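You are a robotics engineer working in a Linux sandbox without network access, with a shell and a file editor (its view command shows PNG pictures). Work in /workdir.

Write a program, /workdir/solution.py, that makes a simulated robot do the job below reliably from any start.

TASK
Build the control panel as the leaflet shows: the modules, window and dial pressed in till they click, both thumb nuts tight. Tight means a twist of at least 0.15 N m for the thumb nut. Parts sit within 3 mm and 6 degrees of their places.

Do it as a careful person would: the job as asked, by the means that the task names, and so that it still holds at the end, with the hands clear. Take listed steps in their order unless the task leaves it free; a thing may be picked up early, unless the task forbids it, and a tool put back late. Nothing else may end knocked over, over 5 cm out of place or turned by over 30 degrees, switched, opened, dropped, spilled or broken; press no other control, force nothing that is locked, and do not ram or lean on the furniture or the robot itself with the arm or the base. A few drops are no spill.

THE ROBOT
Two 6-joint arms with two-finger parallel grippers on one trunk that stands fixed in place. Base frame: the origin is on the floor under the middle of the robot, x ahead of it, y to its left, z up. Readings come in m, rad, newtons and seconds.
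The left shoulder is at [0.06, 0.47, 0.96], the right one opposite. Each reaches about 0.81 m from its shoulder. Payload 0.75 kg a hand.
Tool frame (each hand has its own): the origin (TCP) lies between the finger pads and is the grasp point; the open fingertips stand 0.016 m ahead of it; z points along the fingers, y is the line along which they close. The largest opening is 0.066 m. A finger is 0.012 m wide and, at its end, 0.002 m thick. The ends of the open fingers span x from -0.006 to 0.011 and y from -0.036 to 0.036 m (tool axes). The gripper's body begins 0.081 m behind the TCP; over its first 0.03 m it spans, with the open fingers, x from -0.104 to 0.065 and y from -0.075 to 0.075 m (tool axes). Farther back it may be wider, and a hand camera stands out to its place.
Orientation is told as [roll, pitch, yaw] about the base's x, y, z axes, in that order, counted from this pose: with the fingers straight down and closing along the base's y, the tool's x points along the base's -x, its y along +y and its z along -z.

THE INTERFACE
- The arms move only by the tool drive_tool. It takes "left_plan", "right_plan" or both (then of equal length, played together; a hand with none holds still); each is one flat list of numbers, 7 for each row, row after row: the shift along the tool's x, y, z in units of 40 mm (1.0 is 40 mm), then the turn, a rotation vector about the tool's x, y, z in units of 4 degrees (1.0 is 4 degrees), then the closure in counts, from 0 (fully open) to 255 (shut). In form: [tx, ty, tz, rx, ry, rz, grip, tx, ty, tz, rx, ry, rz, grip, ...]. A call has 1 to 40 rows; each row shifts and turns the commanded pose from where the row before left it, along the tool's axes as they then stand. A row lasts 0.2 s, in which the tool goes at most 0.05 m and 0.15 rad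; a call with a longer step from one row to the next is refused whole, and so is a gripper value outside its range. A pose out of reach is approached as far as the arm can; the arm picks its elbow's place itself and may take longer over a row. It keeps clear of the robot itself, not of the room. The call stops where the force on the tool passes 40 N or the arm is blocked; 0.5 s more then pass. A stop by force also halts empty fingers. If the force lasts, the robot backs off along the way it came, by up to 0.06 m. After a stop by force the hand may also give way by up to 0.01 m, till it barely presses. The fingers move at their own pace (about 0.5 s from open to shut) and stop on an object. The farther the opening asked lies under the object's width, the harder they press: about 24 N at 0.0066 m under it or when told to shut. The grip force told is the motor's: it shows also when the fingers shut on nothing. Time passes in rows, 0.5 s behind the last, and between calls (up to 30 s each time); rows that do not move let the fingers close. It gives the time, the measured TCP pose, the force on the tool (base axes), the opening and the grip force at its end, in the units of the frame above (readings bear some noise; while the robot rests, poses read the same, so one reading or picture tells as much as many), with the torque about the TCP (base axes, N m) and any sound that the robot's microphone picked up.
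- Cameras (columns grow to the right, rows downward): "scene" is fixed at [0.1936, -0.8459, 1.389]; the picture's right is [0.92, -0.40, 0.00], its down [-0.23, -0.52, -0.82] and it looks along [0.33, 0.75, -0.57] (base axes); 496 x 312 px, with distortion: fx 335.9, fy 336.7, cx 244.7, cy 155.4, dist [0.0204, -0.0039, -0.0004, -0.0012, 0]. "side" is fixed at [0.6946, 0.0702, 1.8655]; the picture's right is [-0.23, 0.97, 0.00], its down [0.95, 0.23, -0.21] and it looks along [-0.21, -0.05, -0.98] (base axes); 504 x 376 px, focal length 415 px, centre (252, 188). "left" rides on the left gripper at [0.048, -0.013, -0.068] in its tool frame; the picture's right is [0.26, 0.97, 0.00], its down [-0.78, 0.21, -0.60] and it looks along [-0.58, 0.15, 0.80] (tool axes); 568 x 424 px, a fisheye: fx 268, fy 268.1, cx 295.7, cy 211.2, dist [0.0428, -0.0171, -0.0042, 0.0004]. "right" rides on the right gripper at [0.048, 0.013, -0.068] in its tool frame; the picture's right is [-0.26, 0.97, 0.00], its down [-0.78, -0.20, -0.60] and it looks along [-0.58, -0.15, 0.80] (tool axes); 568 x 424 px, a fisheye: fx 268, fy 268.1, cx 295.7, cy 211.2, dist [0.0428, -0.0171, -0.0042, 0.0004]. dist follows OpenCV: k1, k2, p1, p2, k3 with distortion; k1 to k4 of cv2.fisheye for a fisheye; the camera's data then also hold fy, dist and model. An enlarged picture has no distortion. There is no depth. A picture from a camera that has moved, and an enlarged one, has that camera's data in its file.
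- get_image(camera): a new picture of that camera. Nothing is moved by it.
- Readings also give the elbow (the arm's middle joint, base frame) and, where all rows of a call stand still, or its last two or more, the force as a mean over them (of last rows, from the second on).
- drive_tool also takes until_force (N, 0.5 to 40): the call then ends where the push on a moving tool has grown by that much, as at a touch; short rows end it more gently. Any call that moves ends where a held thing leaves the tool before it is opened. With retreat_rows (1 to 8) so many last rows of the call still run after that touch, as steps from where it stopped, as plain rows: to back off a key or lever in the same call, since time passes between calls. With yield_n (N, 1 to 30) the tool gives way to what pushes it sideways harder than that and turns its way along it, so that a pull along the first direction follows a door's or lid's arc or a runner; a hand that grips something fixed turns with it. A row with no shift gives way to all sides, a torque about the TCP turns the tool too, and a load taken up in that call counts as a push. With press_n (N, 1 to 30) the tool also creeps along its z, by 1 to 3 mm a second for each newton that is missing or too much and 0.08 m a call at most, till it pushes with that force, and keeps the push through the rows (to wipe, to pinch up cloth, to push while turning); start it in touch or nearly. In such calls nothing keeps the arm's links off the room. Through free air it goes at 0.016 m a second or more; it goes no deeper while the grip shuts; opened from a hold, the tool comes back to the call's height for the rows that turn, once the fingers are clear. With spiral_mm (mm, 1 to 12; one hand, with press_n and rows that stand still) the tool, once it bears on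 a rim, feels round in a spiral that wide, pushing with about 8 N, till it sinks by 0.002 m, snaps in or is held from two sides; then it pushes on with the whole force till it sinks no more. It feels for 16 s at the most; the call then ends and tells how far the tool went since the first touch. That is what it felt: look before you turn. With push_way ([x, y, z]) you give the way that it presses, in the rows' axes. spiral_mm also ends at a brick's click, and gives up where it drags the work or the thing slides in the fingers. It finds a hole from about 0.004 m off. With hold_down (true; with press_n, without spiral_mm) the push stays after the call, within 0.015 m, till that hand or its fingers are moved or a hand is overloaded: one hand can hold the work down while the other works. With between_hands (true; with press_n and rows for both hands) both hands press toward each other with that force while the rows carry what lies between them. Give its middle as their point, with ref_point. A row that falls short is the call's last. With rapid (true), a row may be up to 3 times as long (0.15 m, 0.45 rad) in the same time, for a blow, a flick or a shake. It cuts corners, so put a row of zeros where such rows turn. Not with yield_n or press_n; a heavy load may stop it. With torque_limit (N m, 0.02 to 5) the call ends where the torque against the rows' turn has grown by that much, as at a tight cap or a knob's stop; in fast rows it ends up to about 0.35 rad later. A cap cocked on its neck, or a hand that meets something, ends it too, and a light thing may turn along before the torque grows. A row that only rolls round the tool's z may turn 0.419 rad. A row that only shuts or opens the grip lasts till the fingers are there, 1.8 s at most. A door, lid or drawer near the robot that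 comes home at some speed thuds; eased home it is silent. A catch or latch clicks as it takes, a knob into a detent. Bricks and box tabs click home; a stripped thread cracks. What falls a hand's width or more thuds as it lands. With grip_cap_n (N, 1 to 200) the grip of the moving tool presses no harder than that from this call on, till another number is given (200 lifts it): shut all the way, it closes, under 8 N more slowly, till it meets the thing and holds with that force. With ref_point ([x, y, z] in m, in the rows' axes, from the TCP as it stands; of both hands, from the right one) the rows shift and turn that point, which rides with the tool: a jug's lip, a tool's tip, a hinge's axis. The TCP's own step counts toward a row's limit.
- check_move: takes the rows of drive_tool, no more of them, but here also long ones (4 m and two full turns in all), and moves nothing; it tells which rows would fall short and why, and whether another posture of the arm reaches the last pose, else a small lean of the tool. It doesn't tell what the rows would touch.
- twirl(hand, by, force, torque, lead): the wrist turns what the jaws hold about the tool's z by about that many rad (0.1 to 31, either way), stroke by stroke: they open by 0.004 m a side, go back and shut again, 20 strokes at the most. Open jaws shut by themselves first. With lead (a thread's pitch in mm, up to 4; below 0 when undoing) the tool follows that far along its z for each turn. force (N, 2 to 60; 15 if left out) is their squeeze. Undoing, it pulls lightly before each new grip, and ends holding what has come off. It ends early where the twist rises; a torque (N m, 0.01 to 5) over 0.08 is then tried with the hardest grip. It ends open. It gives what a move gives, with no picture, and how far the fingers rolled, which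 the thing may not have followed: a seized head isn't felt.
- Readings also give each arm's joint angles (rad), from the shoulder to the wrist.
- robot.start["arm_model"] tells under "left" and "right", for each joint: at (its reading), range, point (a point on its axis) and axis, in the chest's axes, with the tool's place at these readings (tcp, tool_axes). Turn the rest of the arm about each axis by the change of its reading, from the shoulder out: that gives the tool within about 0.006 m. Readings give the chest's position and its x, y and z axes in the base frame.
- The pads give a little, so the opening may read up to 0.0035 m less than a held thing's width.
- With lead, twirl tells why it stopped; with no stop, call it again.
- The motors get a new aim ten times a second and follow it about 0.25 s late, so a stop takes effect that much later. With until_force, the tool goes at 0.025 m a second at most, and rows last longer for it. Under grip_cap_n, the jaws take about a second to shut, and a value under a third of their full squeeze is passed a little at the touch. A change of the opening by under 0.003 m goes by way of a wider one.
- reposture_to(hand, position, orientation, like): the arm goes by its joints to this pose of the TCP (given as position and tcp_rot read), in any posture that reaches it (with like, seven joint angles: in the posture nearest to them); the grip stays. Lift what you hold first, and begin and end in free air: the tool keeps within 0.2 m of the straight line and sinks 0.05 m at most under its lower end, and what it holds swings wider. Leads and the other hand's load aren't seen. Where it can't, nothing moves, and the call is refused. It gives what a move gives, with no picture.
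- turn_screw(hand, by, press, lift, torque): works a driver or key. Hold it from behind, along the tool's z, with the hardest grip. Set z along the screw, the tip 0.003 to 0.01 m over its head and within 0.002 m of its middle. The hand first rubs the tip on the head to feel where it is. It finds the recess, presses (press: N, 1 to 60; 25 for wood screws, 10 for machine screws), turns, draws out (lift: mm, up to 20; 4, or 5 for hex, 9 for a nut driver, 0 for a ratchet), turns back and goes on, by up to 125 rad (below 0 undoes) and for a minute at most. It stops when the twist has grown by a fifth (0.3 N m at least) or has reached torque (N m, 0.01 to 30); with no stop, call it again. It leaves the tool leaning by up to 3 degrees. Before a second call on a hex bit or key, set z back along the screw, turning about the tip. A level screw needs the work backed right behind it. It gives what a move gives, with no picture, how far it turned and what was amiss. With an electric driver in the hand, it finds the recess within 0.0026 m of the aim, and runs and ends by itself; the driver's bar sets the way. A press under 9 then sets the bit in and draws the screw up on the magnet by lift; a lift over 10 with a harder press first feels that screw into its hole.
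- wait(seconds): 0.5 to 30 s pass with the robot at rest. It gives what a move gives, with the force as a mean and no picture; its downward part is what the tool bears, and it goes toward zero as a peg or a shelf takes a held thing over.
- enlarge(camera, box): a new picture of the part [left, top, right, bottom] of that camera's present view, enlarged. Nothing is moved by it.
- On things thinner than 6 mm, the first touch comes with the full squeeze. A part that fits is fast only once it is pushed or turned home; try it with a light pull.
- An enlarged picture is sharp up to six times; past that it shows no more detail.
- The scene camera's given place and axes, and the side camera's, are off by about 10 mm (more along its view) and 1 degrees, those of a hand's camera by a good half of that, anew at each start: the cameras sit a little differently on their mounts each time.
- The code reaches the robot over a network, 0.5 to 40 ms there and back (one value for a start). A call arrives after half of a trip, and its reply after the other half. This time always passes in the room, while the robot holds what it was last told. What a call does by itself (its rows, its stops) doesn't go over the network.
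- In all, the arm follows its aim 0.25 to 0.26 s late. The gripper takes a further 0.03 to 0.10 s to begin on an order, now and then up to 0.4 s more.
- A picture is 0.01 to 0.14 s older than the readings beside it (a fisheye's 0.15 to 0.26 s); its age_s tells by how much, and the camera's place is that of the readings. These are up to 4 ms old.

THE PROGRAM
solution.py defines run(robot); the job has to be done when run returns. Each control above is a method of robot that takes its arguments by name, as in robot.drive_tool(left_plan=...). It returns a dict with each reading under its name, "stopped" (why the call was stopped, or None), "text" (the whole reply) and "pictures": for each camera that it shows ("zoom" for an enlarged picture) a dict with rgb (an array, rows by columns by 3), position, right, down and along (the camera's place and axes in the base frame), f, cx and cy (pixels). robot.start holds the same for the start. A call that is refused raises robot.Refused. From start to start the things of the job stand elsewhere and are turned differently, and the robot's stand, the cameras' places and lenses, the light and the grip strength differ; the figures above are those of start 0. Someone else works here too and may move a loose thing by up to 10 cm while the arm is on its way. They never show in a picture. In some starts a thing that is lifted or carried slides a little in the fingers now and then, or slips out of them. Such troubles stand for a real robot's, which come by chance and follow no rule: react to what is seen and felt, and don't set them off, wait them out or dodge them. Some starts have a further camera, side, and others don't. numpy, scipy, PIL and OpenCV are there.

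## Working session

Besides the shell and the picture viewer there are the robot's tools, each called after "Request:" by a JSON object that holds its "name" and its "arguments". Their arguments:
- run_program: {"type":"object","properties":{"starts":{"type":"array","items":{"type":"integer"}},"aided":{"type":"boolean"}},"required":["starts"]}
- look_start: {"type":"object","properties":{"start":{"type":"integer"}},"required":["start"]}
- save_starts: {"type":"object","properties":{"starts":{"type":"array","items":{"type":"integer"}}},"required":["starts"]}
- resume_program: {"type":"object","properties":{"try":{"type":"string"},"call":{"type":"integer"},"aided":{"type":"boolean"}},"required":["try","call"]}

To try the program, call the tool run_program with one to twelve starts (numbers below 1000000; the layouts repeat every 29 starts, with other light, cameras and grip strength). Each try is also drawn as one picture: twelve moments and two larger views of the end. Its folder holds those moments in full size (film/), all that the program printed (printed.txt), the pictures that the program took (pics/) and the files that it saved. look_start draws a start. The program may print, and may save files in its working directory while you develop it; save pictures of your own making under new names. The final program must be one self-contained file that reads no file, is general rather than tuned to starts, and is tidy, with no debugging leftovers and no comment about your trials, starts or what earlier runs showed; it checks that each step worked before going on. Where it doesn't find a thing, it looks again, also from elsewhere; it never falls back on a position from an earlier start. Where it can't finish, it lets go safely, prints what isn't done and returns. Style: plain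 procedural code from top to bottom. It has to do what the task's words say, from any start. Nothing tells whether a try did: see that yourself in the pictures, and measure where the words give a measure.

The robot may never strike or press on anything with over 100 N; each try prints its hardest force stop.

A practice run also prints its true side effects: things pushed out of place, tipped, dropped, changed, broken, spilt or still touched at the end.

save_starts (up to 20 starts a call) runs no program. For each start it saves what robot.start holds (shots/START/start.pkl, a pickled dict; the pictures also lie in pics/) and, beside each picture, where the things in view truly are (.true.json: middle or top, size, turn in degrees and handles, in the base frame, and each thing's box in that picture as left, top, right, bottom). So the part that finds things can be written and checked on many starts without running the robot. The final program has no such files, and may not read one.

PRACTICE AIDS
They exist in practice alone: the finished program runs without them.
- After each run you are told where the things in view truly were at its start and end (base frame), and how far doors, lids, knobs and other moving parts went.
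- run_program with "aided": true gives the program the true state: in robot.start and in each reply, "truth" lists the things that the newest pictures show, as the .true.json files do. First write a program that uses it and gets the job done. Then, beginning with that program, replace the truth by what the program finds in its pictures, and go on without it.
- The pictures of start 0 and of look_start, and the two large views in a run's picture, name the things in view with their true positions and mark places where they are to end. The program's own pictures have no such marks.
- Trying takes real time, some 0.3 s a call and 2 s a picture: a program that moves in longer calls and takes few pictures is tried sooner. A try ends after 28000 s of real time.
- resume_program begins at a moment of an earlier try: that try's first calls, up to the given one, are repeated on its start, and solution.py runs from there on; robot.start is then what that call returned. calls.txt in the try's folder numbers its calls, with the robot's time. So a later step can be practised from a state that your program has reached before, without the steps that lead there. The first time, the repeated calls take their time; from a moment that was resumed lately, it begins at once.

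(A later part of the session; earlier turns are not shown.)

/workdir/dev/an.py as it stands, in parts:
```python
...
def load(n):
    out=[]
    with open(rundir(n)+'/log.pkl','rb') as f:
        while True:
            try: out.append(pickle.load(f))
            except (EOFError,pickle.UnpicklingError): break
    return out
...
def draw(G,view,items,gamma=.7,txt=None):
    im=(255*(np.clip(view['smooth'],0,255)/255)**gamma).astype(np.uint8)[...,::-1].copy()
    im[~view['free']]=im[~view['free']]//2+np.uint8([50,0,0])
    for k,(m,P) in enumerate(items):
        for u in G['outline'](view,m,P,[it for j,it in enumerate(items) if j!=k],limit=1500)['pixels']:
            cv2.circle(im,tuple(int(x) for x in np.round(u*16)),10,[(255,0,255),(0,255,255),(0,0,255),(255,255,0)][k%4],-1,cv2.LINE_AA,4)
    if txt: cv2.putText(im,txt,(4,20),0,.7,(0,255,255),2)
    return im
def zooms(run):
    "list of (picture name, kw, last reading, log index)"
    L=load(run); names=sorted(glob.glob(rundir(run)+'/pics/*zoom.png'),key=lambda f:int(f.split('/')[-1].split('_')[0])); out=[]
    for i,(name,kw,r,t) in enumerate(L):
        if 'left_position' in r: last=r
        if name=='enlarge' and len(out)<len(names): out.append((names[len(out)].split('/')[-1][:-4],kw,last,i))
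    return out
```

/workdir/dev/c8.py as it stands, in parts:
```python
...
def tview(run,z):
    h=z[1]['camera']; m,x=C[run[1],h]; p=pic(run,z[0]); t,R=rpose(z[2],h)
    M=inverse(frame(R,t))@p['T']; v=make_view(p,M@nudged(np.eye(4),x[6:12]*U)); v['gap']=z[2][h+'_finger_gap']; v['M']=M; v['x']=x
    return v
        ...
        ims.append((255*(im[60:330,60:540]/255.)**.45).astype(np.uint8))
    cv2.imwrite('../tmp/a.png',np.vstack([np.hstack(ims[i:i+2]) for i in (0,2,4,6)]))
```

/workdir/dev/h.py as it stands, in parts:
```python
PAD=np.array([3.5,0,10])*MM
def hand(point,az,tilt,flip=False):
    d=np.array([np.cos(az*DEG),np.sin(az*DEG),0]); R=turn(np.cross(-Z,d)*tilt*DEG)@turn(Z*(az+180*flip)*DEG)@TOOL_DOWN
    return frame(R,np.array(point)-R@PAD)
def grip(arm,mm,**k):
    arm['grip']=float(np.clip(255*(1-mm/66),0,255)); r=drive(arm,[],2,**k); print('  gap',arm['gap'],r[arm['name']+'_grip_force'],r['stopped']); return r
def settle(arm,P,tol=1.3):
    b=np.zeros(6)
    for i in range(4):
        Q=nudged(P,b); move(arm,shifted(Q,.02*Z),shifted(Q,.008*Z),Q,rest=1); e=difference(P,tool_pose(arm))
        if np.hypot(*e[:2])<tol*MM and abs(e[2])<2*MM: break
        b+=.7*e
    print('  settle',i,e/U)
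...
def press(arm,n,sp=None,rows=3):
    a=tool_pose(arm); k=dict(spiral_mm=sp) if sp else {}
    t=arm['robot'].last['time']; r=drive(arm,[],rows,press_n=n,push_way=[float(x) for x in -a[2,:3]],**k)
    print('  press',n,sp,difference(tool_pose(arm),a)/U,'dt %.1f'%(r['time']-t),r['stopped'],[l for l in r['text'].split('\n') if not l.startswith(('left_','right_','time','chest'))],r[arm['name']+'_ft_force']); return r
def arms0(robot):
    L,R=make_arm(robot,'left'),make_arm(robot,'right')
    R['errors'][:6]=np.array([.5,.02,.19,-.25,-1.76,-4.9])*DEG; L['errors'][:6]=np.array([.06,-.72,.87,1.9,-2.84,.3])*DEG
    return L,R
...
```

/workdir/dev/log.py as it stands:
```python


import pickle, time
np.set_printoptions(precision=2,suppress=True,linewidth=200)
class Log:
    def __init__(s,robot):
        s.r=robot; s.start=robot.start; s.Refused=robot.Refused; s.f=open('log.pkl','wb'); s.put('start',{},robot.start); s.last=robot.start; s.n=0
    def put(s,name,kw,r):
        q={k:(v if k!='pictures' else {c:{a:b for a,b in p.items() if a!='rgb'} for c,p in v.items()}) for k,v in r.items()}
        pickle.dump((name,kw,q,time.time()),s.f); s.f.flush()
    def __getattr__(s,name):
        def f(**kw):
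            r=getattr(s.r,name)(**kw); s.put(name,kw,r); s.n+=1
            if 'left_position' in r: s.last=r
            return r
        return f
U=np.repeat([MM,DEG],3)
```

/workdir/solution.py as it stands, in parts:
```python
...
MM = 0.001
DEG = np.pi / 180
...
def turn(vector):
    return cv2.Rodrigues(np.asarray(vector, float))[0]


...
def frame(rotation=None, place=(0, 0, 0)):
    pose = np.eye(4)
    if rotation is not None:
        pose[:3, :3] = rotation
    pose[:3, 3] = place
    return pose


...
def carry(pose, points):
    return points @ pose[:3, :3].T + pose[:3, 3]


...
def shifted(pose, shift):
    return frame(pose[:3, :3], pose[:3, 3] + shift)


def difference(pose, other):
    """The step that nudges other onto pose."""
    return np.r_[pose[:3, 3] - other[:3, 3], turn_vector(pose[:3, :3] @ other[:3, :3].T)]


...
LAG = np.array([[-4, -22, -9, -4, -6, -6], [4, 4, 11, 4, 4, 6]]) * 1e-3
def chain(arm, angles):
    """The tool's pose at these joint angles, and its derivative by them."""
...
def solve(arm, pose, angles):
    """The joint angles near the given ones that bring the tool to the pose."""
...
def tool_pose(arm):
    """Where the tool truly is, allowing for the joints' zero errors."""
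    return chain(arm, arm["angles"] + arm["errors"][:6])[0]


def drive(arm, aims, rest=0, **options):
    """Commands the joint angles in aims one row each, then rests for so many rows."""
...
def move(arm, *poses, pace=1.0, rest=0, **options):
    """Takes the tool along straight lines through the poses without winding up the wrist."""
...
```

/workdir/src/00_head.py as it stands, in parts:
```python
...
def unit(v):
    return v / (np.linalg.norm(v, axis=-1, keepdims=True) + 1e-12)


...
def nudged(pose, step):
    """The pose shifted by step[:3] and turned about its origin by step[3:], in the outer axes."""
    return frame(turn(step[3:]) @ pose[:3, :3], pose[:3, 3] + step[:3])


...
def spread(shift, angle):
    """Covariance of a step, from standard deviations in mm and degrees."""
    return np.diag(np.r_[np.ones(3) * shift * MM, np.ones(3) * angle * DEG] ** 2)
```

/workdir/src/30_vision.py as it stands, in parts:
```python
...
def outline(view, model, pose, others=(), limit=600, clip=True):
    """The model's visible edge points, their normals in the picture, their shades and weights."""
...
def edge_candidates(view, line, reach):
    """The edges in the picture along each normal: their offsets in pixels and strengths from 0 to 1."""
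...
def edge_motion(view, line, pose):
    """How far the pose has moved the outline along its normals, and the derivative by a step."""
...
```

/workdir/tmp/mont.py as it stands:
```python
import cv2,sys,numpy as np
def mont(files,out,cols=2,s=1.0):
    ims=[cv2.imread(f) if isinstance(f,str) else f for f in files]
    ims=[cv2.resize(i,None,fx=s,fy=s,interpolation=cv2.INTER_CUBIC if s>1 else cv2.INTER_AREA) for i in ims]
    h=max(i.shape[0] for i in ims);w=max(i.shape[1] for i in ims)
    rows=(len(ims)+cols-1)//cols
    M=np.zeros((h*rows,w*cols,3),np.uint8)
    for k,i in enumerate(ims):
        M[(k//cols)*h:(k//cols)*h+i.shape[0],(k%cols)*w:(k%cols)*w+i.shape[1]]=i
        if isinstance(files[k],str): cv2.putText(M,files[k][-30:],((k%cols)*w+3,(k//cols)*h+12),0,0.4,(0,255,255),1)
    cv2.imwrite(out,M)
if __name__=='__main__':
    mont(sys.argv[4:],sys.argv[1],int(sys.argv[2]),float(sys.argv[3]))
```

Request:
{"name": "run_program", "arguments": {"starts": [0], "aided": true}}

```text
start 0: the program ran to its end; ended at 77 s after 50 calls; force stops 0; side effects: none; picture: runs/011_start0/film.png
truly, at the start (base frame, m): panel housing middle [0.563, -0.037, 0.771], turned -90.0 degrees; circuit board middle [0.428, -0.032, 0.767], turned -90.0 degrees; grey push button middle [0.626, 0.17, 0.764], turned -28.0 degrees; grey push button middle [0.544, 0.382, 0.764], turned 131.0 degrees; grey push button middle [0.455, 0.277, 0.764], turned 24.0 degrees; grey push button middle [0.357, -0.049, 0.764], turned 39.0 degrees; green push button middle [0.662, 0.247, 0.764], turned -108.0 degrees; red push button middle [0.516, 0.326, 0.764], turned -27.0 degrees; light ring middle [0.507, 0.437, 0.745], turned -107.0 degrees; fascia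 middle [0.529, -0.285, 0.764], turned 0.0 degrees; display module middle [0.373, 0.17, 0.758], turned -44.0 degrees; selector switch middle [0.516, 0.201, 0.767], turned -139.0 degrees; relay middle [0.59, 0.329, 0.757], turned -56.0 degrees; relay middle [0.645, 0.345, 0.757], turned 70.0 degrees; coding plug middle [0.554, 0.434, 0.749], turned -11.0 degrees; buzzer middle [0.41, 0.406, 0.756], turned 9.0 degrees
truly, at the end (base frame, m): panel housing middle [0.555, -0.046, 0.771], turned -89.0 degrees; circuit board middle [0.555, -0.047, 0.766], turned -89.0 degrees; grey push button middle [0.626, 0.17, 0.764], turned -28.0 degrees; grey push button middle [0.544, 0.382, 0.764], turned 131.0 degrees; grey push button middle [0.455, 0.277, 0.764], turned 24.0 degrees; grey push button middle [0.551, -0.076, 0.773], turned 107.0 degrees; green push button middle [0.662, 0.247, 0.764], turned -108.0 degrees; red push button middle [0.516, 0.326, 0.764], turned -27.0 degrees; light ring middle [0.507, 0.437, 0.745], turned -107.0 degrees; fascia middle [0.529, -0.285, 0.764], turned 0.0 degrees; display module middle [0.373, 0.17, 0.758], turned -44.0 degrees; selector switch middle [0.516, 0.201, 0.767], turned -139.0 degrees; relay middle [0.59, 0.329, 0.757], turned -56.0 degrees; relay middle [0.645, 0.345, 0.757], turned 70.0 degrees; coding plug middle [0.554, 0.434, 0.749], turned -11.0 degrees; buzzer middle [0.41, 0.406, 0.756], turned 9.0 degrees
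  gap 0.028 0.1 None
  settle 0 [ 0.64 -0.49 -0.66  0.21 -0.34 -0.  ]
[-0.25 -1.8  -1.64 -0.35  0.24 -0.32]
  gap 0.0192 23.9 None
[  0.48  -0.15 -63.9    0.13  -0.39  -0.03]
  TRUE circuit board [0.427, -0.031, 0.832] -90.0 0 [0.822, 0.841]
  settle 2 [ 0.61 -1.1  -0.21 -0.53  0.12 -0.21]
  TRUE panel housing [0.563, -0.037, 0.771] -90.0 0 [0.749, 0.794]
  TRUE circuit board [0.561, -0.037, 0.809] -90.0 1 [0.798, 0.821]
  press 10 5 [ -0.76  -2.5  -24.65   2.5   -2.68   0.4 ] dt 18.9 None ["right joints allow a turn about the tool's z of: [2.967, -2.967]", 'the right tool went since the first touch: [-0.0034, -0.0041, -0.0015]'] [-4.1, -2.3, 9.6]
  TRUE panel housing [0.561, -0.039, 0.771] -89.0 0 [0.749, 0.794]
  TRUE circuit board [0.561, -0.04, 0.766] -89.0 0 [0.757, 0.776]
  press 10 None [-0.11 -0.2   0.01  0.04 -0.04 -0.11] dt 2.5 None ["right joints allow a turn about the tool's z of: [2.967, -2.967]"] [1.1, 1.3, 10.2]
  TRUE panel housing [0.561, -0.039, 0.771] -89.0 0 [0.749, 0.794]
  TRUE circuit board [0.561, -0.04, 0.766] -89.0 0 [0.757, 0.776]
  gap 0.028 0.1 None
  TRUE panel housing [0.555, -0.046, 0.771] -89.0 0 [0.749, 0.794]
  TRUE circuit board [0.555, -0.047, 0.766] -89.0 0 [0.757, 0.776]
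  settle 3 [-1.59  0.83  2.08  0.07  0.15  0.12]
  gap 0.0126 24.1 None
  settle 3 [-0.52 -0.47  0.72 -0.02  0.07 -0.07]
  TRUE grey push button [0.539, -0.073, 0.788] 34.0 0 [0.773, 0.803]
  press 20 4 [ 1.66 -0.41 -5.01  0.87 -0.41 -1.57] dt 17.6 None ["right joints allow a turn about the tool's z of: [2.967, -2.967]", 'the right tool went since the first touch: [0.0009, -0.0006, -0.0005]'] [-3.7, -4.1, 11.8]
  TRUE panel housing [0.555, -0.046, 0.771] -89.0 0 [0.749, 0.794]
  TRUE grey push button [0.54, -0.073, 0.783] 32.0 4 [0.768, 0.799]
  gap 0.0274 0.0 None
  TRUE grey push button [0.551, -0.076, 0.773] 107.0 104 [0.761, 0.784]
```

```bash
cd /workdir; cat > dev/e8.py <<'E'
def raw(arm,qs,rest=0):
    r=drive(arm,qs,rest); arm['lag']=qs[-1]-arm['angles']; return r
def run(robot):
    robot=Log(robot); L,arm=arms0(robot); grip(arm,0)
    for pt,az,tilt in (([.375,-.17,.765],43,0),([.70,-.27,.765],17,22)):
        P=hand(pt,az,tilt); move(arm,shifted(P,.07*Z)); move(arm,P,rest=1)
        c=arm['angles']+arm['lag']; P=chain(arm,c)[0]; A=tool_pose(arm)
        def show(t,Q,dq=0):
            q=solve(arm,Q,c)+dq; r=raw(arm,[q],3); J=chain(arm,arm['angles'])[1]; F=np.array(r['right_mean force'])
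            print(t,np.round(arm['lag']*1e3).astype(int),np.round(difference(tool_pose(arm),A)/U,1),F,np.round(-J[:3].T@F,1),r['right_torque'],r['stopped'] or '')
        print(A[:3,3])
        for d in (6,10,13,16,20,25,30,35): show('z%d'%d,shifted(P,-d*MM*Z))
        Q=shifted(P,-.035*Z)
        for j,vals in ((4,(20,40,60,20,-20,-40,0)),(3,(20,40,-20,-40,0)),(0,(10,20,-10,-20,0))):
            for v in vals: show('j%d %d'%(j+1,v),Q,np.eye(6)[j]*v*1e-3)
        for d in (25,15,5,-5,-15): show('z%d'%d,shifted(P,-d*MM*Z))
        move(arm,shifted(A,.1*Z))
E
cat src/*.py dev/log.py dev/h.py dev/e8.py > solution.py
```

```text
(no output)
```

Request:
{"name": "run_program", "arguments": {"starts": [0]}}

```text
start 0: the program crashed; ended at 52 s after 39 calls; force stops 1, the hardest at 40 N; side effects: panel kit is still touched; panel fascia is still touched; picture: runs/012_start0/film.png
truly, at the start (base frame, m): panel housing middle [0.563, -0.037, 0.771], turned -90.0 degrees; circuit board middle [0.428, -0.032, 0.767], turned -90.0 degrees; grey push button middle [0.626, 0.17, 0.764], turned -28.0 degrees; grey push button middle [0.544, 0.382, 0.764], turned 131.0 degrees; grey push button middle [0.455, 0.277, 0.764], turned 24.0 degrees; grey push button middle [0.357, -0.049, 0.764], turned 39.0 degrees; green push button middle [0.662, 0.247, 0.764], turned -108.0 degrees; red push button middle [0.516, 0.326, 0.764], turned -27.0 degrees; light ring middle [0.507, 0.437, 0.745], turned -107.0 degrees; fascia middle [0.529, -0.285, 0.764], turned 0.0 degrees; display module middle [0.373, 0.17, 0.758], turned -44.0 degrees; selector switch middle [0.516, 0.201, 0.767], turned -139.0 degrees; relay middle [0.59, 0.329, 0.757],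 turned -56.0 degrees; relay middle [0.645, 0.345, 0.757], turned 70.0 degrees; coding plug middle [0.554, 0.434, 0.749], turned -11.0 degrees; buzzer middle [0.41, 0.406, 0.756], turned 9.0 degrees
truly, at the end (base frame, m): panel housing middle [0.563, -0.037, 0.771], turned -90.0 degrees; circuit board middle [0.43, -0.033, 0.767], turned -88.0 degrees; grey push button middle [0.626, 0.17, 0.764], turned -28.0 degrees; grey push button middle [0.544, 0.382, 0.764], turned 131.0 degrees; grey push button middle [0.455, 0.277, 0.764], turned 24.0 degrees; grey push button middle [0.357, -0.049, 0.764], turned 39.0 degrees; green push button middle [0.662, 0.247, 0.764], turned -108.0 degrees; red push button middle [0.516, 0.326, 0.764], turned -27.0 degrees; light ring middle [0.507, 0.437, 0.745], turned -107.0 degrees; fascia middle [0.526, -0.286, 0.765], turned 0.0 degrees; display module middle [0.373, 0.17, 0.758], turned -44.0 degrees; selector switch middle [0.516, 0.201, 0.767], turned -139.0 degrees; relay middle [0.59, 0.329, 0.757], turned -56.0 degrees; relay middle [0.645, 0.345, 0.757], turned 70.0 degrees; coding plug middle [0.554, 0.434, 0.749], turned -11.0 degrees; buzzer middle [0.41, 0.406, 0.756], turned 9.0 degrees
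2.5   0.3 -11.6   0.4  -0.7   0.3] [-3.95 -3.9   5.81] [ 0.1  1.5 -1.   0.  -1.1  0. ] [-0.02, -0.1, 0.04] 
j1 10 [  6  64   7  -4 -44   0] [  2.5   0.3 -11.6   0.4  -0.7   0.2] [-0.85 -4.01  6.04] [ 1.   2.  -0.1  0.3 -0.7 -0. ] [0.04, -0.07, 0.09] 
j1 20 [ 13  64   8  -4 -47   1] [  1.5   1.  -11.3   0.3  -0.6   0.4] [-1.9  -6.36  5.92] [ 1.5  1.5 -1.   0.5 -1.2 -0. ] [0.06, -0.05, -0.02] 
j1 -10 [-17  64   8  -5 -45  -1] [  1.4   1.2 -11.4   0.4  -0.6   0.2] [-5.48 -4.4   5.43] [-0.2  1.  -1.7 -0.1 -1.4  0. ] [0.02, -0.11, 0.16] 
j1 -20 [-23  63   9 -11 -47  -2] [  2.1   0.5 -11.4   0.5  -0.4  -0.3] [-5.19 -1.53  5.99] [-1.1  1.7 -0.7 -0.4 -1.   0. ] [0.03, 0.12, 0.02] 
j1 0 [ -4  63   9  -7 -48  -5] [  2.1   0.5 -11.4   0.4  -0.5  -0.2] [-4.1  -4.36  6.19] [ 0.2  1.6 -1.1  0.1 -1.2  0. ] [0.07, 0.03, 0.04] 
z25 [ -4  39  12  -6 -44  -4] [ -0.4  -2.  -11.5  -0.3   0.2  -0.2] [ 4.82  4.18 -3.82] [ 0.1 -0.4  1.8  0.   1.3 -0. ] [-0.05, -0.07, -0.07] 
z15 [ -3  33  12  -7 -44  -2] [-1.4 -3.2 -4.1 -0.6  0.5 -0.1] [ 3.8   3.3  -5.63] [ 0.1 -1.5  0.8  0.   1.  -0. ] [0.03, -0.11, -0.05] 
z5 [ -4  32  12  -7 -44  -2] [-1.7 -3.3  5.5 -0.6  0.5 -0.1] [ 3.03  3.07 -4.94] [-0.1 -1.4  0.6 -0.   0.9 -0. ] [0.07, -0.12, -0.08] 
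z-5 [ -3  31  12  -7 -48  -2] [-2.7 -4.5 15.  -0.8  0.8 -0.2] [ 0.75  0.22 -5.79] [ 0.2 -2.4 -1.   0.1  0.2 -0. ] [0.03, -0.1, 0.0] 
z-15 [ -3  27  12  -7 -47  -3] [-3.2 -4.6 23.4 -0.8  0.9 -0.2] [ 0.04 -0.07 -5.29] [ 0.  -2.3 -1.2  0.   0.  -0. ] [0.03, -0.14, -0.06] 
[ 0.7  -0.27  0.77]
z6 [-4 -7 11 -6 12  0] [ 2.6  0.3 -0.3  0.2 -1.   0. ] [ 3.77  0.78 10.  ] [ 0.2  7.4  4.6  0.   1.4 -0. ] [0.0, 0.2, 0.02] 
z10 [-4  3  3 -5 19 -1] [ 3.8  0.5 -0.3  0.3 -1.5  0. ] [ 7.78  2.03 12.47] [ 0.2  9.9  6.6  0.   2.4 -0. ] [-0.04, 0.21, 0.06] 
Traceback (most recent call last):
  File "solution.py", line 521, in run
    for d in (6,10,13,16,20,25,30,35): show('z%d'%d,shifted(P,-d*MM*Z))
                                       ~~~~^^^^^^^^^^^^^^^^^^^^^^^^^^^^
  File "solution.py", line 518, in show
    q=solve(arm,Q,c)+dq; r=raw(arm,[q],3); J=chain(arm,arm['angles'])[1]; F=np.array(r['right_mean force'])
                                                                                     ~^^^^^^^^^^^^^^^^^^^^
KeyError: 'right_mean force'
```

```bash
cd /workdir; cat runs/012_start0/printed.txt | tr -s ' ' | sed 's/\[ /[/g' | head -48
```

```text
 gap 0.0002 17.6 None
[0.38 -0.17 0.78]
z6 [-6 7 11 -6 -3 -4] [-0.1 -0.4 -6.6 0. -0.1 -0.1] [0.75 1.26 3.57] [-0.2 1.8 1.3 -0.1 0.3 -0. ] [-0.03, 0.14, -0.04] 
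z10 [-5 9 11 -8 -6 -2] [-0.1 -0.8 -10. 0. 0. -0.1] [0.83 1.31 3.68] [-0.2 1.9 1.4 -0.1 0.3 -0. ] [-0.03, 0.09, -0.06] 
z13 [-5 11 11 -8 -10 -2] [-0.5 -1. -11.9 -0.1 0.1 -0.1] [0.15 1.14 7.97] [-0.3 3.6 2.1 -0.1 0.1 0. ] [-0.13, 0.19, -0.05] 
z16 [-5 19 9 -8 -15 -2] [-0.4 -0.9 -11.9 0. 0. -0.1] [-1.47 -0.43 14.16] [-0.3 5.9 2.5 -0.1 -0.3 0. ] [-0.24, 0.23, -0.06] 
z20 [-5 28 9 -8 -24 -2] [-0.4 -0.9 -11.9 0. 0. -0.1] [-4.04 -2.64 21.12] [-0.4 8.3 2.6 -0.1 -1. 0. ] [-0.34, 0.38, -0.05] 
z25 [-6 41 7 -6 -32 -3] [-0.3 -0.9 -11.9 0. -0.1 -0. ] [-6.75 -5.2 27.74] [-0.4 10.4 2.5 -0.1 -1.8 0. ] [-0.43, 0.49, -0.1] 
z30 [-7 51 9 -5 -47 -3] [-0.4 -0.6 -11.8 -0.1 -0.1 0.1] [-11.7 -10.09 34.87] [-0.3 12.2 1.2 -0.1 -3.2 0. ] [0.06, -0.04, 0.0] stopped in row 4 (right hand): the force on the tool passed its limit at 40 N (the readings are from after the stop); the commanded pose is now the measured one
z35 [-7 64 8 -5 -56 -3] [-0.1 -0.3 -11.6 -0. -0.2 0.1] [-4.92 -4.92 7.2 ] [0.1 1.8 -1.3 0. -1.4 0. ] [-0.09, 0.15, -0.03] 
j5 20 [-6 64 7 -6 -36 -2] [-0.1 -0.4 -11.6 0. -0.1 0.1] [-1.46 -0.79 5.05] [-0.2 1.9 0.4 -0.1 -0.3 0. ] [-0.04, -0.15, -0.03] 
j5 40 [-6 62 10 -5 -40 0] [-2.8 -3.5 -11.7 -0.9 0.8 0.2] [-1.98 -1.36 4.23] [-0.2 1.4 -0.1 -0.1 -0.5 0. ] [0.11, -0.17, -0.01] 
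j5 60 [-6 62 11 -7 -34 1] [-4.9 -5.1 -11.6 -1.4 1.4 0.2] [1.57 2.5 3.36] [-0.3 2. 1.9 -0.1 0.5 -0. ] [0.05, -0.19, -0.04] 
j5 20 [-6 64 6 -7 -48 3] [-2.3 -2.6 -11.8 -0.5 0.5 0.3] [-0.64 -0.34 7.59] [-0.1 3.1 1.3 -0. -0.2 0. ] [-0.05, 0.17, -0.01] 
j5 -20 [-6 66 3 -10 -59 3] [1. 1.2 -11.8 0.7 -0.6 0.2] [-3.97 -3.5 13.43] [-0.1 4.8 0.8 -0. -1.1 0. ] [-0.35, 0.26, -0.04] 
j5 -40 [-5 67 2 -11 -53 5] [4.8 4.5 -11.4 1.8 -1.7 0.2] [-2.98 -3. 11.74] [0.1 4.4 0.9 0. -0.8 0. ] [-0.29, 0.21, -0.02] 
j5 0 [-6 64 7 -10 -43 5] [1.3 1.6 -11.7 0.6 -0.5 0.3] [-4.04 -3.69 3.6 ] [-0. 0.5 -1.4 -0. -1.1 0. ] [0.02, -0.15, -0.02] 
j4 20 [-2 64 7 -3 -42 2] [1.4 1.6 -11.7 1. -0.2 -0.6] [-0.58 -2.36 6.13] [0.6 2.3 0.5 0.2 -0.4 -0. ] [-0.21, 0.12, 0.06] 
j4 40 [2 63 8 6 -44 -1] [1.4 1.7 -11.6 1.3 0.2 -1.4] [1.61 -1.46 6.8 ] [0.9 3. 1.6 0.3 0. -0. ] [-0.23, 0.05, 0.21] 
j4 -20 [-11 63 8 -12 -42 -3] [1.6 1.7 -11.7 0.1 -1.1 0.9] [-2.74 -0.49 6.11] [-0.7 2.2 0.4 -0.2 -0.5 0. ] [0.06, 0.09, -0.1] 
j4 -40 [-13 64 8 -17 -43 1] [2.4 0.8 -11.6 -0.4 -1.5 1.8] [-4.43 -1.48 5.78] [-0.9 1.7 -0.5 -0.3 -0.8 0. ] [0.12, -0.01, -0.08] 
j4 0 [-4 64 7 -4 -44 2] [2.5 0.3 -11.6 0.4 -0.7 0.3] [-3.95 -3.9 5.81] [0.1 1.5 -1. 0. -1.1 0. ] [-0.02, -0.1, 0.04] 
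j1 10 [6 64 7 -4 -44 0] [2.5 0.3 -11.6 0.4 -0.7 0.2] [-0.85 -4.01 6.04] [1. 2. -0.1 0.3 -0.7 -0. ] [0.04, -0.07, 0.09] 
j1 20 [13 64 8 -4 -47 1] [1.5 1. -11.3 0.3 -0.6 0.4] [-1.9 -6.36 5.92] [1.5 1.5 -1. 0.5 -1.2 -0. ] [0.06, -0.05, -0.02] 
j1 -10 [-17 64 8 -5 -45 -1] [1.4 1.2 -11.4 0.4 -0.6 0.2] [-5.48 -4.4 5.43] [-0.2 1. -1.7 -0.1 -1.4 0. ] [0.02, -0.11, 0.16] 
j1 -20 [-23 63 9 -11 -47 -2] [2.1 0.5 -11.4 0.5 -0.4 -0.3] [-5.19 -1.53 5.99] [-1.1 1.7 -0.7 -0.4 -1. 0. ] [0.03, 0.12, 0.02] 
j1 0 [-4 63 9 -7 -48 -5] [2.1 0.5 -11.4 0.4 -0.5 -0.2] [-4.1 -4.36 6.19] [0.2 1.6 -1.1 0.1 -1.2 0. ] [0.07, 0.03, 0.04] 
z25 [-4 39 12 -6 -44 -4] [-0.4 -2. -11.5 -0.3 0.2 -0.2] [4.82 4.18 -3.82] [0.1 -0.4 1.8 0. 1.3 -0. ] [-0.05, -0.07, -0.07] 
z15 [-3 33 12 -7 -44 -2] [-1.4 -3.2 -4.1 -0.6 0.5 -0.1] [3.8 3.3 -5.63] [0.1 -1.5 0.8 0. 1. -0. ] [0.03, -0.11, -0.05] 
z5 [-4 32 12 -7 -44 -2] [-1.7 -3.3 5.5 -0.6 0.5 -0.1] [3.03 3.07 -4.94] [-0.1 -1.4 0.6 -0. 0.9 -0. ] [0.07, -0.12, -0.08] 
z-5 [-3 31 12 -7 -48 -2] [-2.7 -4.5 15. -0.8 0.8 -0.2] [0.75 0.22 -5.79] [0.2 -2.4 -1. 0.1 0.2 -0. ] [0.03, -0.1, 0.0] 
z-15 [-3 27 12 -7 -47 -3] [-3.2 -4.6 23.4 -0.8 0.9 -0.2] [0.04 -0.07 -5.29] [0. -2.3 -1.2 0. 0. -0. ] [0.03, -0.14, -0.06] 
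[0.7 -0.27 0.77]
z6 [-4 -7 11 -6 12 0] [2.6 0.3 -0.3 0.2 -1. 0. ] [3.77 0.78 10. ] [0.2 7.4 4.6 0. 1.4 -0. ] [0.0, 0.2, 0.02] 
z10 [-4 3 3 -5 19 -1] [3.8 0.5 -0.3 0.3 -1.5 0. ] [7.78 2.03 12.47] [0.2 9.9 6.6 0. 2.4 -0. ] [-0.04, 0.21, 0.06] 
Traceback (most recent call last):
 File "solution.py", line 521, in run
 for d in (6,10,13,16,20,25,30,35): show('z%d'%d,shifted(P,-d*MM*Z))
 ~~~~^^^^^^^^^^^^^^^^^^^^^^^^^^^^
 File "solution.py", line 518, in show
 q=solve(arm,Q,c)+dq; r=raw(arm,[q],3); J=chain(arm,arm['angles'])[1]; F=np.array(r['right_mean force'])
 ~^^^^^^^^^^^^^^^^^^^^
KeyError: 'right_mean force'
```

```bash
cd /workdir
python3 - <<'E'
import sys; sys.path.insert(0,'dev')
from an import *
for i,(n,k,r,t) in enumerate(load((11,0))):
    if 22<i<36: print(i,n,r.get('right_position'),r.get('right_finger_gap'))
E
cat > dev/e9.py <<'E'
STIFF=np.array([70,220,200,50,60,20.])
def pushes(arm,items,rest=0):
    aims=[];q=arm['angles']+arm['errors'][:6]
    for P,F in items:
        q=solve(arm,P,q); aims.append(q-arm['errors'][:6]+arm['bias']+chain(arm,q)[1][:3].T@F/STIFF)
    r=drive(arm,aims,rest)
    if r['stopped']: print(r['stopped'])
    else: arm['lag']=aims[-1]-arm['angles']
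    x=[l for l in r['text'].split('\n') if not l.startswith(('left','right','time','chest'))]
    if x: print(x)
    return r
def rel(robot,bx,by):
    T={t['name']:t for t in robot.get_image(camera='side')['truth'] if t['centre'][1]<.1}
    b=T['circuit board']; t=T['grey push button']
    S=np.array(b['centre'])+turn(Z*b['yaw']*DEG)@[bx*MM,by*MM,0]; S[2]=.769
    d=S-[*t['centre'][:2],t['foot_top_z'][0]]; print('  rel',d*1e3,t['tilt'],b['centre'],b['yaw']); return d
def run(robot):
    robot=Log(robot); L,R=arms0(robot); rng=np.random.default_rng(0); R['grip']=147
    G=hand([.357,-.049,.773],45,20); move(R,shifted(G,.06*Z)); settle(R,shifted(G,.015*Z)); move(R,G,rest=1); grip(R,0); G=tool_pose(R)
    move(R,shifted(G,.07*Z)); P=shifted(G,np.array([.530,-.076,.749+.03])-[.357,-.049,.749]); move(R,shifted(P,.04*Z)); settle(R,P)
    for mode in 'PPPPTTTTTTSSS':
        P0=shifted(tool_pose(R),rel(robot,32,-25)); P0[:3,:3]=G[:3,:3]; a=rng.uniform(0,6.28); off=np.array([np.cos(a),np.sin(a),0])*{'P':0,'T':1.5,'S':2}[mode]*MM
        P=shifted(P0,off); print(mode,off*1e3); foot=carry(P,PAD)-.024*Z
        def st(t): print('   ',t,difference(tool_pose(R),P0)/U,robot.last['right_ft_force'])
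        if mode=='P':
            settle(R,shifted(P,.003*Z)); R['bias']=R['lag']; A=tool_pose(R); A[2,3]=P[2,3]
            pushes(R,[(A,0*Z),(shifted(A,-.002*Z),-1*Z),(shifted(A,-.003*Z),-2*Z)],2); st('peck')
        if mode=='T':
            a=rng.uniform(0,6.28); u=np.array([np.cos(a),np.sin(a),0]); print('   u',u)
            def at(al,du,dz): return frame(None,foot+du*MM*u+dz*MM*Z)@frame(turn(np.cross(Z,u)*al*DEG))@frame(None,-foot)@P
            settle(R,at(7,-4,3),2); R['bias']=R['lag']
            pushes(R,[(at(7,-4,0),0*Z),(at(7,-4,-1),-2*Z)]); st('touch')
            pushes(R,[(at(7,d,-1),-2*Z+f*u) for d,f in ((-2,.5),(0,1),(1,2),(2,2.5))],1); st('slid')
            pushes(R,[(at(al,1,z),-2*Z+f*u) for al,z,f in ((5,-1,2.5),(3,-2,2),(1,-3,1),(0,-4,0))],1); st('up')
        if mode=='S':
            settle(R,shifted(P,.003*Z)); press(R,8,4); st('spiral')
        R['bias']=LAG.mean(0); A=tool_pose(R); pushes(R,[(A,0*Z),(A,3*Z)]); move(R,shifted(P0,.012*Z),pace=.3,rest=1)
E
cat src/*.py dev/log.py dev/h.py dev/e9.py > solution.py
```

```text
23 get_image None None
24 drive_tool [0.5348, -0.0483, 0.7756] 0.028
25 drive_tool [0.5299, -0.0591, 0.8188] 0.0278
26 get_image None None
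27 enlarge None None
28 drive_tool [0.357, -0.0623, 0.8342] 0.0278
29 drive_tool [0.3575, -0.0611, 0.7901] 0.0278
30 drive_tool [0.3569, -0.0548, 0.7955] 0.0278
31 drive_tool [0.3592, -0.0537, 0.7986] 0.0278
32 drive_tool [0.3598, -0.0564, 0.7957] 0.0278
33 drive_tool [0.3573, -0.0588, 0.7745] 0.0278
34 drive_tool [0.3571, -0.0593, 0.7742] 0.0126
35 enlarge None None
```

Request:
{"name": "resume_program", "arguments": {"try": "011_start0", "call": 25, "aided": true}}

```text
start 0: the program ran to its end; ended at 193 s after 117 calls; force stops 0; side effects: panel key3 is still touched; picture: runs/013_start0/film.png
truly, at the start (base frame, m): panel housing middle [0.563, -0.037, 0.771], turned -90.0 degrees; circuit board middle [0.428, -0.032, 0.767], turned -90.0 degrees; grey push button middle [0.626, 0.17, 0.764], turned -28.0 degrees; grey push button middle [0.544, 0.382, 0.764], turned 131.0 degrees; grey push button middle [0.455, 0.277, 0.764], turned 24.0 degrees; grey push button middle [0.357, -0.049, 0.764], turned 39.0 degrees; green push button middle [0.662, 0.247, 0.764], turned -108.0 degrees; red push button middle [0.516, 0.326, 0.764], turned -27.0 degrees; light ring middle [0.507, 0.437, 0.745], turned -107.0 degrees; fascia middle [0.529, -0.285, 0.764], turned 0.0 degrees; display module middle [0.373, 0.17, 0.758], turned -44.0 degrees; selector switch middle [0.516, 0.201, 0.767], turned -139.0 degrees; relay middle [0.59, 0.329, 0.757], turned -56.0 degrees; relay middle [0.645, 0.345, 0.757], turned 70.0 degrees; coding plug middle [0.554, 0.434, 0.749], turned -11.0 degrees; buzzer middle [0.41, 0.406, 0.756], turned 9.0 degrees
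truly, at the end (base frame, m): panel housing middle [0.551, -0.075, 0.771], turned -89.0 degrees; circuit board middle [0.551, -0.075, 0.766], turned -89.0 degrees; grey push button middle [0.626, 0.17, 0.764], turned -28.0 degrees; grey push button middle [0.544, 0.382, 0.764], turned 131.0 degrees; grey push button middle [0.455, 0.277, 0.764], turned 24.0 degrees; grey push button middle [0.526, -0.107, 0.798], turned 34.0 degrees; green push button middle [0.662, 0.247, 0.764], turned -108.0 degrees; red push button middle [0.516, 0.326, 0.764], turned -27.0 degrees; light ring middle [0.507, 0.437, 0.745], turned -107.0 degrees; fascia middle [0.529, -0.285, 0.764], turned 0.0 degrees; display module middle [0.373, 0.17, 0.758], turned -44.0 degrees; selector switch middle [0.516, 0.201, 0.767], turned -139.0 degrees; relay middle [0.59, 0.329, 0.757], turned -56.0 degrees; relay middle [0.645, 0.345, 0.757], turned 70.0 degrees; coding plug middle [0.554, 0.434, 0.749], turned -11.0 degrees; buzzer middle [0.41, 0.406, 0.756], turned 9.0 degrees
0.22] [7.7, 5.4, 5.7]
  rel [ 2.13  1.15 -5.  ] 1 [0.553, -0.074, 0.766] -88.0
T [ 0.93 -1.17  0.  ]
   u [0.98 0.21 0.  ]
  settle 3 [ 0.15 -1.17 -0.42  0.04  0.03 -0.09]
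    touch [ 0.3  -0.59 -1.12 -1.39  6.84  0.  ] [2.9, 2.7, 6.8]
    slid [ 4.31  0.35 -7.6  -1.85  7.36  0.32] [-14.1, -8.0, 1.9]
    up [  1.96  -1.19 -10.45  -0.12   0.2    0.33] [9.9, 6.9, 4.1]
  rel [ 1.13  2.15 -6.  ] 1 [0.554, -0.075, 0.766] -88.0
T [-0.19 -1.49  0.  ]
   u [0.45 0.89 0.  ]
  settle 2 [-0.15  0.21 -0.37 -0.01  0.38 -0.28]
    touch [-0.74 -2.3  -1.02 -6.6   3.15 -0.14] [-4.3, -3.9, 5.8]
    slid [ 0.81  3.14 -3.93 -6.63  3.27 -0.06] [-8.6, -9.0, 3.7]
    up [ -2.13   0.83 -10.81  -0.74   0.5   -0.16] [8.9, 6.7, 3.0]
  rel [-0.44  1.57 -8.  ] 1 [0.552, -0.075, 0.766] -89.0
S [ 1.3  -1.52  0.  ]
  settle 1 [-0.81 -0.36 -0.35  0.32 -0.03 -0.24]
  press 8 4 [  0.54   0.68 -13.02   0.44  -0.53  -0.22] dt 3.2 stopped in row 3 (right hand): it sank and bears again, or is held from two sides; the commanded pose is now the measured one ["right joints allow a turn about the tool's z of: [3.142, -2.967]", 'the right tool went since the first touch: [-0.0002, -0.0001, -0.0081]', 'stopped in row 3 (right hand): it sank and bears again, or is held from two sides; the commanded pose is now the measured one'] [1.6, 0.5, 2.1]
    spiral [ 2.65 -0.48 -9.67  0.12 -0.5   0.02] [1.6, 0.5, 2.1]
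  rel [  3.13   1.15 -12.  ] 0 [0.554, -0.074, 0.766] -88.0
S [-1.93 -0.51  0.  ]
  settle 3 [-0.66 -0.69 -0.83 -0.02  0.21 -0.28]
  press 8 4 [  0.83   0.07 -14.29   0.72  -0.68  -0.75] dt 18.1 None ["right joints allow a turn about the tool's z of: [3.142, -2.967]", 'the right tool went since the first touch: [0.0003, -0.0002, -0.0003]'] [-11.1, -9.1, 11.9]
    spiral [ -0.44   0.25 -10.46   0.73  -0.89  -0.47] [-11.1, -9.1, 11.9]
  rel [-0.44  0.57  3.  ] 4 [0.552, -0.075, 0.766] -89.0
S [-0.61  1.9   0.  ]
  settle 3 [-0.24 -0.97  1.45 -0.05  0.04  0.08]
  press 8 4 [ -0.02  -2.34 -12.34   0.32  -0.4   -0.22] dt 4.4 stopped in row 3 (right hand): it sank and bears again, or is held from two sides; the commanded pose is now the measured one ["right joints allow a turn about the tool's z of: [3.142, -2.967]", 'the right tool went since the first touch: [-0.0005, -0.0028, -0.0089]', 'stopped in row 3 (right hand): it sank and bears again, or is held from two sides; the commanded pose is now the measured one'] [2.1, 0.7, 1.9]
    spiral [ -0.39   0.52 -10.79   0.37  -0.44  -0.3 ] [2.1, 0.7, 1.9]
```

```bash
cd /workdir; cat runs/013_start0/printed.txt | tr -s ' ' | sed 's/\[ /[/g' | head -48
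```

```text
 settle 3 [0.08 -1.23 1.08 -0.01 -0.06 -0.34]
 gap 0.0128 23.7 None
 settle 1 [0.41 -0.78 -1.8 0.09 0.02 -0.16]
 rel [2.56 -1.43 -13. ] 0 [0.555, -0.047, 0.766] -89.0
P [-0. -0. 0.]
 settle 3 [2.44 0.68 2.96 0.58 -0.47 -0.26]
 peck [-2.05 0.21 -2.54 -0.47 0.33 0.43] [-9.1, -6.6, 4.9]
 rel [-0.44 -2.43 -9. ] 0 [0.555, -0.047, 0.766] -89.0
P [-0. 0. 0.]
 settle 3 [-0.71 -1.94 -0.93 -0.02 0.08 -0.18]
 peck [-1.89 0.29 -8.89 -0.16 0.29 0.33] [-2.1, -2.7, 2.9]
 rel [-1. 1. -5.] 1 [0.552, -0.048, 0.766] -90.0
P [0. 0. 0.]
 settle 3 [-0.16 1.62 -0.59 0.22 -0.02 -0.32]
 peck [-0.35 -0.95 -3.61 -0.01 0.19 0.3 ] [-1.2, 0.2, 4.5]
 rel [1. 1. -7.] 1 [0.552, -0.048, 0.766] -90.0
P [0. 0. 0.]
 settle 2 [0.96 -0.72 -0.87 -0.1 0.01 -0.22]
 peck [-1.85 -0.5 -5.36 -0.06 0.37 0.03] [0.6, -0.2, 2.8]
 rel [-1. 0. -4.] 1 [0.55, -0.049, 0.766] -90.0
T [0.58 -1.38 0. ]
 u [0.85 -0.52 0. ]
 settle 2 [0.03 -1.12 0.2 0.11 0.16 -0.14]
 touch [0.14 -0.72 -1.96 3.72 5.93 0.04] [3.3, 2.6, 6.2]
 slid [3.5 -3.74 -2.82 3.63 6.38 0.13] [-12.0, -5.3, 4.3]
 up [4.36 -8.45 -10.97 -0.42 0.45 -0.39] [9.4, 5.4, 4.2]
 rel [6.56 -4.43 -5. ] 1 [0.553, -0.057, 0.766] -89.0
T [-1.18 -0.93 0. ]
 u [-0.13 -0.99 0. ]
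 settle 1 [-0.43 0.36 0.26 -0.11 0.12 0.03]
 touch [-2.72 -4.13 -7.11 6.45 -0.26 0.16] [-2.8, -3.2, 2.9]
 slid [-3.91 -5.57 -10.01 6.35 -0.31 0.4 ] [8.0, 8.9, 2.1]
 up [-2.83 -7.58 -9.99 -0.86 0.77 0.03] [-10.1, -10.4, 4.9]
 rel [-2.44 -4.43 -6. ] 1 [0.55, -0.064, 0.766] -89.0
T [-1.44 -0.4 0. ]
 u [0.92 -0.4 0. ]
 settle 2 [-1.08 0.41 -0.5 0.04 0.06 0.4 ]
 touch [-1.05 -0.75 -1.09 2.93 6.72 0.1 ] [-8.1, -5.6, 4.8]
 slid [3.6 -4.45 -3.1 2.79 6.62 0.05] [-11.2, -3.7, 4.3]
 up [4.88 -8.8 -10.31 -0.6 0.61 -0.45] [9.4, 4.2, 3.8]
 rel [3.56 -7.43 -8. ] 0 [0.553, -0.072, 0.766] -89.0
T [0.6 -1.37 0. ]
 u [1. 0.02 0. ]
 settle 1 [0.67 -0.52 1.28 -0.22 0.01 -0.07]
 touch [-0.06 -1.04 -0.63 -0.04 6.96 0.17] [-7.8, -4.9, 7.3]
 slid [3.65 -1.52 -7.96 -0.34 7.16 0.18] [-12.7, -6.0, 2.2]
 up [1.36 -1.89 -10.02 -0.37 0.51 0.22] [7.7, 5.4, 5.7]
 rel [2.13 1.15 -5. ] 1 [0.553, -0.074, 0.766] -88.0
```

```bash
cd /workdir
python3 - <<'E'
import json,glob,numpy as np,pickle
for s in range(29):
    T={}
    for f in glob.glob(f'shots/{s}/pics/*.true.json'):
        d=json.load(open(f)); d=d if isinstance(d,list) else d.get('things',d)
        for t in d: T[t['name'],tuple(t['centre'])]=t
    g=lambda n:[t for t in T.values() if t['name']==n][0]
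    st=pickle.load(open(f'shots/{s}/start.pkl','rb'))
    sm=[t for t in T.values() if t['name'] not in('panel housing','circuit board','fascia')]
    r=max(min(np.hypot(t['centre'][0]-.06,t['centre'][1]-y) for y in(-.47,.47)) for t in sm)
    print(s,' '.join('%3d,%4d,%4d/%d'%(g(n)['centre'][0]*1e3,g(n)['centre'][1]*1e3,g(n)['yaw'],g(n)['tilt']) for n in('panel housing','circuit board','fascia')),'far %.2f'%r,len(T),[(t['name'][:5],t['tilt']) for t in sm if t['tilt']>2],'%.2f %.2f'%(st['left_position'][2],st['right_position'][2]))
E
```

```text
0 563, -37, -90/0 428, -32, -90/0 529,-285,   0/0 far 0.64 16 [('codin', 90)] 1.01 1.05
1 584,  -2,  89/0 422, -30, -90/0 595,-362, -90/0 far 0.65 16 [] 1.03 1.08
2 557, -35, -90/0 427,   0,  83/0 633,-390,  49/6 far 0.63 16 [] 1.04 1.00
3 527, 202, -90/0 392, 206, -90/0 494, -46,   0/0 far 0.62 16 [] 1.04 0.96
4 572, -25, -92/0 437, -16, -92/0 666,-370, 167/5 far 0.64 16 [] 1.01 1.06
5 503, -28, -92/0 385, -32,  86/0 460,-275,  -2/0 far 0.66 16 [] 1.06 1.00
6 498, -48, -91/0 363, -40, -91/0 421,-313,  -1/5 far 0.64 16 [] 1.01 1.00
7 541, -21, -88/0 406, -21, -88/0 514,-270,   2/0 far 0.71 16 [('displ', 10)] 1.03 1.00
8 557, -35, -90/0 441,  -5, -89/0 522,-283,   0/0 far 0.72 16 [] 1.04 1.02
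9 507, -35, -90/0 364, -91,  83/0 614,-324,-169/5 far 0.68 16 [('selec', 21)] 1.00 1.02
10 557, -35, -90/0 422, -30, -90/0 522,-283,   0/0 far 0.68 16 [('light', 18), ('buzze', 90)] 0.99 0.99
11 536, -10, -93/0 401,   2, -93/0 489,-256,  -3/0 far 0.70 16 [('displ', 11)] 1.08 0.98
12 537,-176, -86/0 402,-180, -86/0 658,-573, 101/3 far 0.67 16 [] 1.08 0.99
13 507,-106, -89/0 372,-102, -89/0 475,-354,   1/0 far 0.69 16 [] 1.06 1.07
14 580, -28, -91/0 445, -22, -91/0 622,-390,  94/2 far 0.64 16 [] 1.00 1.07
15 507, -85, -90/0 372, -80, -90/0 472,-333,   0/0 far 0.68 16 [] 0.99 1.06
16 525, -11, -93/0 373, -65, -93/3 632,-347, -28/3 far 0.71 16 [] 1.03 1.06
17 507,-185, -90/0 352,-184,  95/0 626,-536,-119/0 far 0.67 16 [] 0.98 1.04
18 517, -22, -88/0 382, -21, -88/0 603,-411,  94/6 far 0.65 16 [] 1.04 1.08
19 557, -35, -90/0 422, -30, -90/0 492,-276,  10/0 far 0.71 16 [] 1.06 0.98
20 557, -35, -90/0 403, -97, 101/3 650,-433, -76/3 far 0.59 16 [('selec', 22)] 1.06 1.01
21 514, -65, -84/0 324, -38,  80/0 445,-303,   0/0 far 0.56 16 [] 1.08 1.01
22 496,-132, -89/0 361,-130, -89/0 467,-381,   1/0 far 0.61 16 [] 1.00 1.01
23 569, -44, -91/0 434, -37, -91/0 531,-291,  -1/0 far 0.71 16 [('selec', 28)] 1.08 1.07
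24 557, -35, -90/0 422, -30, -90/0 522,-283,   0/0 far 0.71 16 [] 1.08 1.07
25 540,  17, -86/0 405,  13, -86/0 704,-330,-136/6 far 0.69 16 [('relay', 90)] 1.06 1.04
26 482, -69, -91/0 347, -61, -91/0 541,-467,  86/3 far 0.57 16 [] 1.05 1.00
27 522, -17, -90/0 387, -13, -90/0 489,-265,   0/0 far 0.68 16 [('relay', 36)] 1.08 1.04
28 564, 178, -89/0 429, 181, -89/0 533, -70,   1/0 far 0.62 16 [] 1.06 0.95
```

```bash
cd /workdir/dev; cat > c10.py <<'E'
from c8 import *
def fingers(gap,x0,x1,x2,zt,t0,X0,X1,X2,t1,y0,y1):
    rows=[]
    for s in (-1,1):
        P=lambda x,y,z: np.array([x*MM,s*(gap/2+y*MM),z*MM])
        a,b,c,A,B,Cc=P(x0,y0,zt),P(x1,y0,zt),P(x2,t0,zt),P(X0,y1,-20),P(X1,y1,-20),P(X2,t1,-20)
        for p,q,first,second,n in ((a,A,-X,-s*Y,24),(a,b,Z,-s*Y,10),(c,Cc,s*Y,X,24),(b,c,Z,X,2)):
            for t in (np.arange(n)+.5)/n: rows.append([*(p+t*(q-p)),*unit(q-p),*first,*second,0,-1,1])
    return {'edges':np.array(rows),'solids':[]}
par=dict(x0=-1,x1=9,x2=9,zt=14.5,t0=1.5,X0=-10,X1=16,X2=16,t1=10,y0=0,y1=0); p0=dict(par); keys=[k for k in par if k!='X1']
H=[]
for st in (0,7,10):
    Zs=[z for z in zooms((8,st)) if z[1]['box']==[140,70,450,380]]
    for i in (0,4): H.append([tview((8,st),Zs[i+k]) for k in (0,1,2)])
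devs=[np.zeros(6) for h in H]; K=np.linalg.inv(spread(.7,np.array([.3,.3,.8]))); n=len(keys); sig=np.array([{'y0':.3,'y1':.3}.get(k,2) for k in keys])
for wd in np.geomspace(10,1,25):
    Hh=np.diag(1/sig**2); b=np.array([p0[k]-par[k] for k in keys])/sig**2; back=[]; sh=[]
    for h,d in zip(H,devs):
        Q=nudged(np.eye(4),d); As=[];Js=[];ws=[];ms=[]
        for v in h:
            m=fingers(v['gap'],**par); line=outline(v,m,Q); off,s=edge_candidates(v,line,int(2*wd+3))
            votes=s*np.exp(-.5*(off/wd)**2); tot=votes.sum(1); ms.append((votes*off).sum(1)/(tot+1e-9)); ws.append(tot/(tot+.15)/wd**2)
            J=edge_motion(v,line,Q)[1]; Js.append(J)
            As.append(np.array([((fingers(v['gap'],**{**par,k:par[k]+1e-4})['edges'][line['index'],:3]-line['points'])@Q[:3,:3].T*J[:,:3]).sum(1)/1e-4 for k in keys]).T)
        A,J,w,miss=[np.concatenate(x) for x in (As,Js,ws,ms)]; sh.append(np.sqrt(np.average(miss**2,weights=w)))
        S=np.linalg.inv(J.T@(J*w[:,None])+K); B=A.T@(J*w[:,None]); c=J.T@(w*miss)-K@d
        Hh+=A.T@(A*w[:,None])-B@S@B.T; b+=A.T@(w*miss)-B@S@c; back.append((S,B,c))
    d=np.linalg.solve(Hh,b)
    for i,(S,B,c) in enumerate(back): devs[i]=devs[i]+S@(c-B.T@d)
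    for k,x in zip(keys,d): par[k]+=x
print({k:round(float(v),2) for k,v in par.items()},np.round(sh,2)); print(np.array(devs)/U)
ims=[draw(G,h[k],[(fingers(h[k]['gap'],**par),nudged(np.eye(4),d))],.45)[80:480] for h,d in list(zip(H,devs))[2:4] for k in (0,2)]
cv2.imwrite('../tmp/a.png',np.vstack([np.hstack(ims[:2]),np.hstack(ims[2:])]))
E
python3 c10.py
```

```text
{'x0': -1.06, 'x1': 9.02, 'x2': 8.77, 'zt': 14.84, 't0': 2.12, 'X0': -13.54, 'X1': 16.0, 'X2': 15.69, 't1': 17.58, 'y0': -0.05, 'y1': 3.41} [ 0.67  0.42  0.46  0.39  0.45  0.65]
[[-0.57  0.14 -0.24  0.35  0.00 -0.17]
 [ 0.80  0.49  0.42  0.14 -0.08  0.73]
 [-0.29  0.07  0.20  0.20  0.07 -0.42]
 [ 0.00  1.15  0.52  0.00  0.08  0.45]
 [-0.39 -0.04  0.57 -0.23  0.06 -0.17]
 [-0.07  1.06  0.96  0.11 -0.06  0.17]]
```

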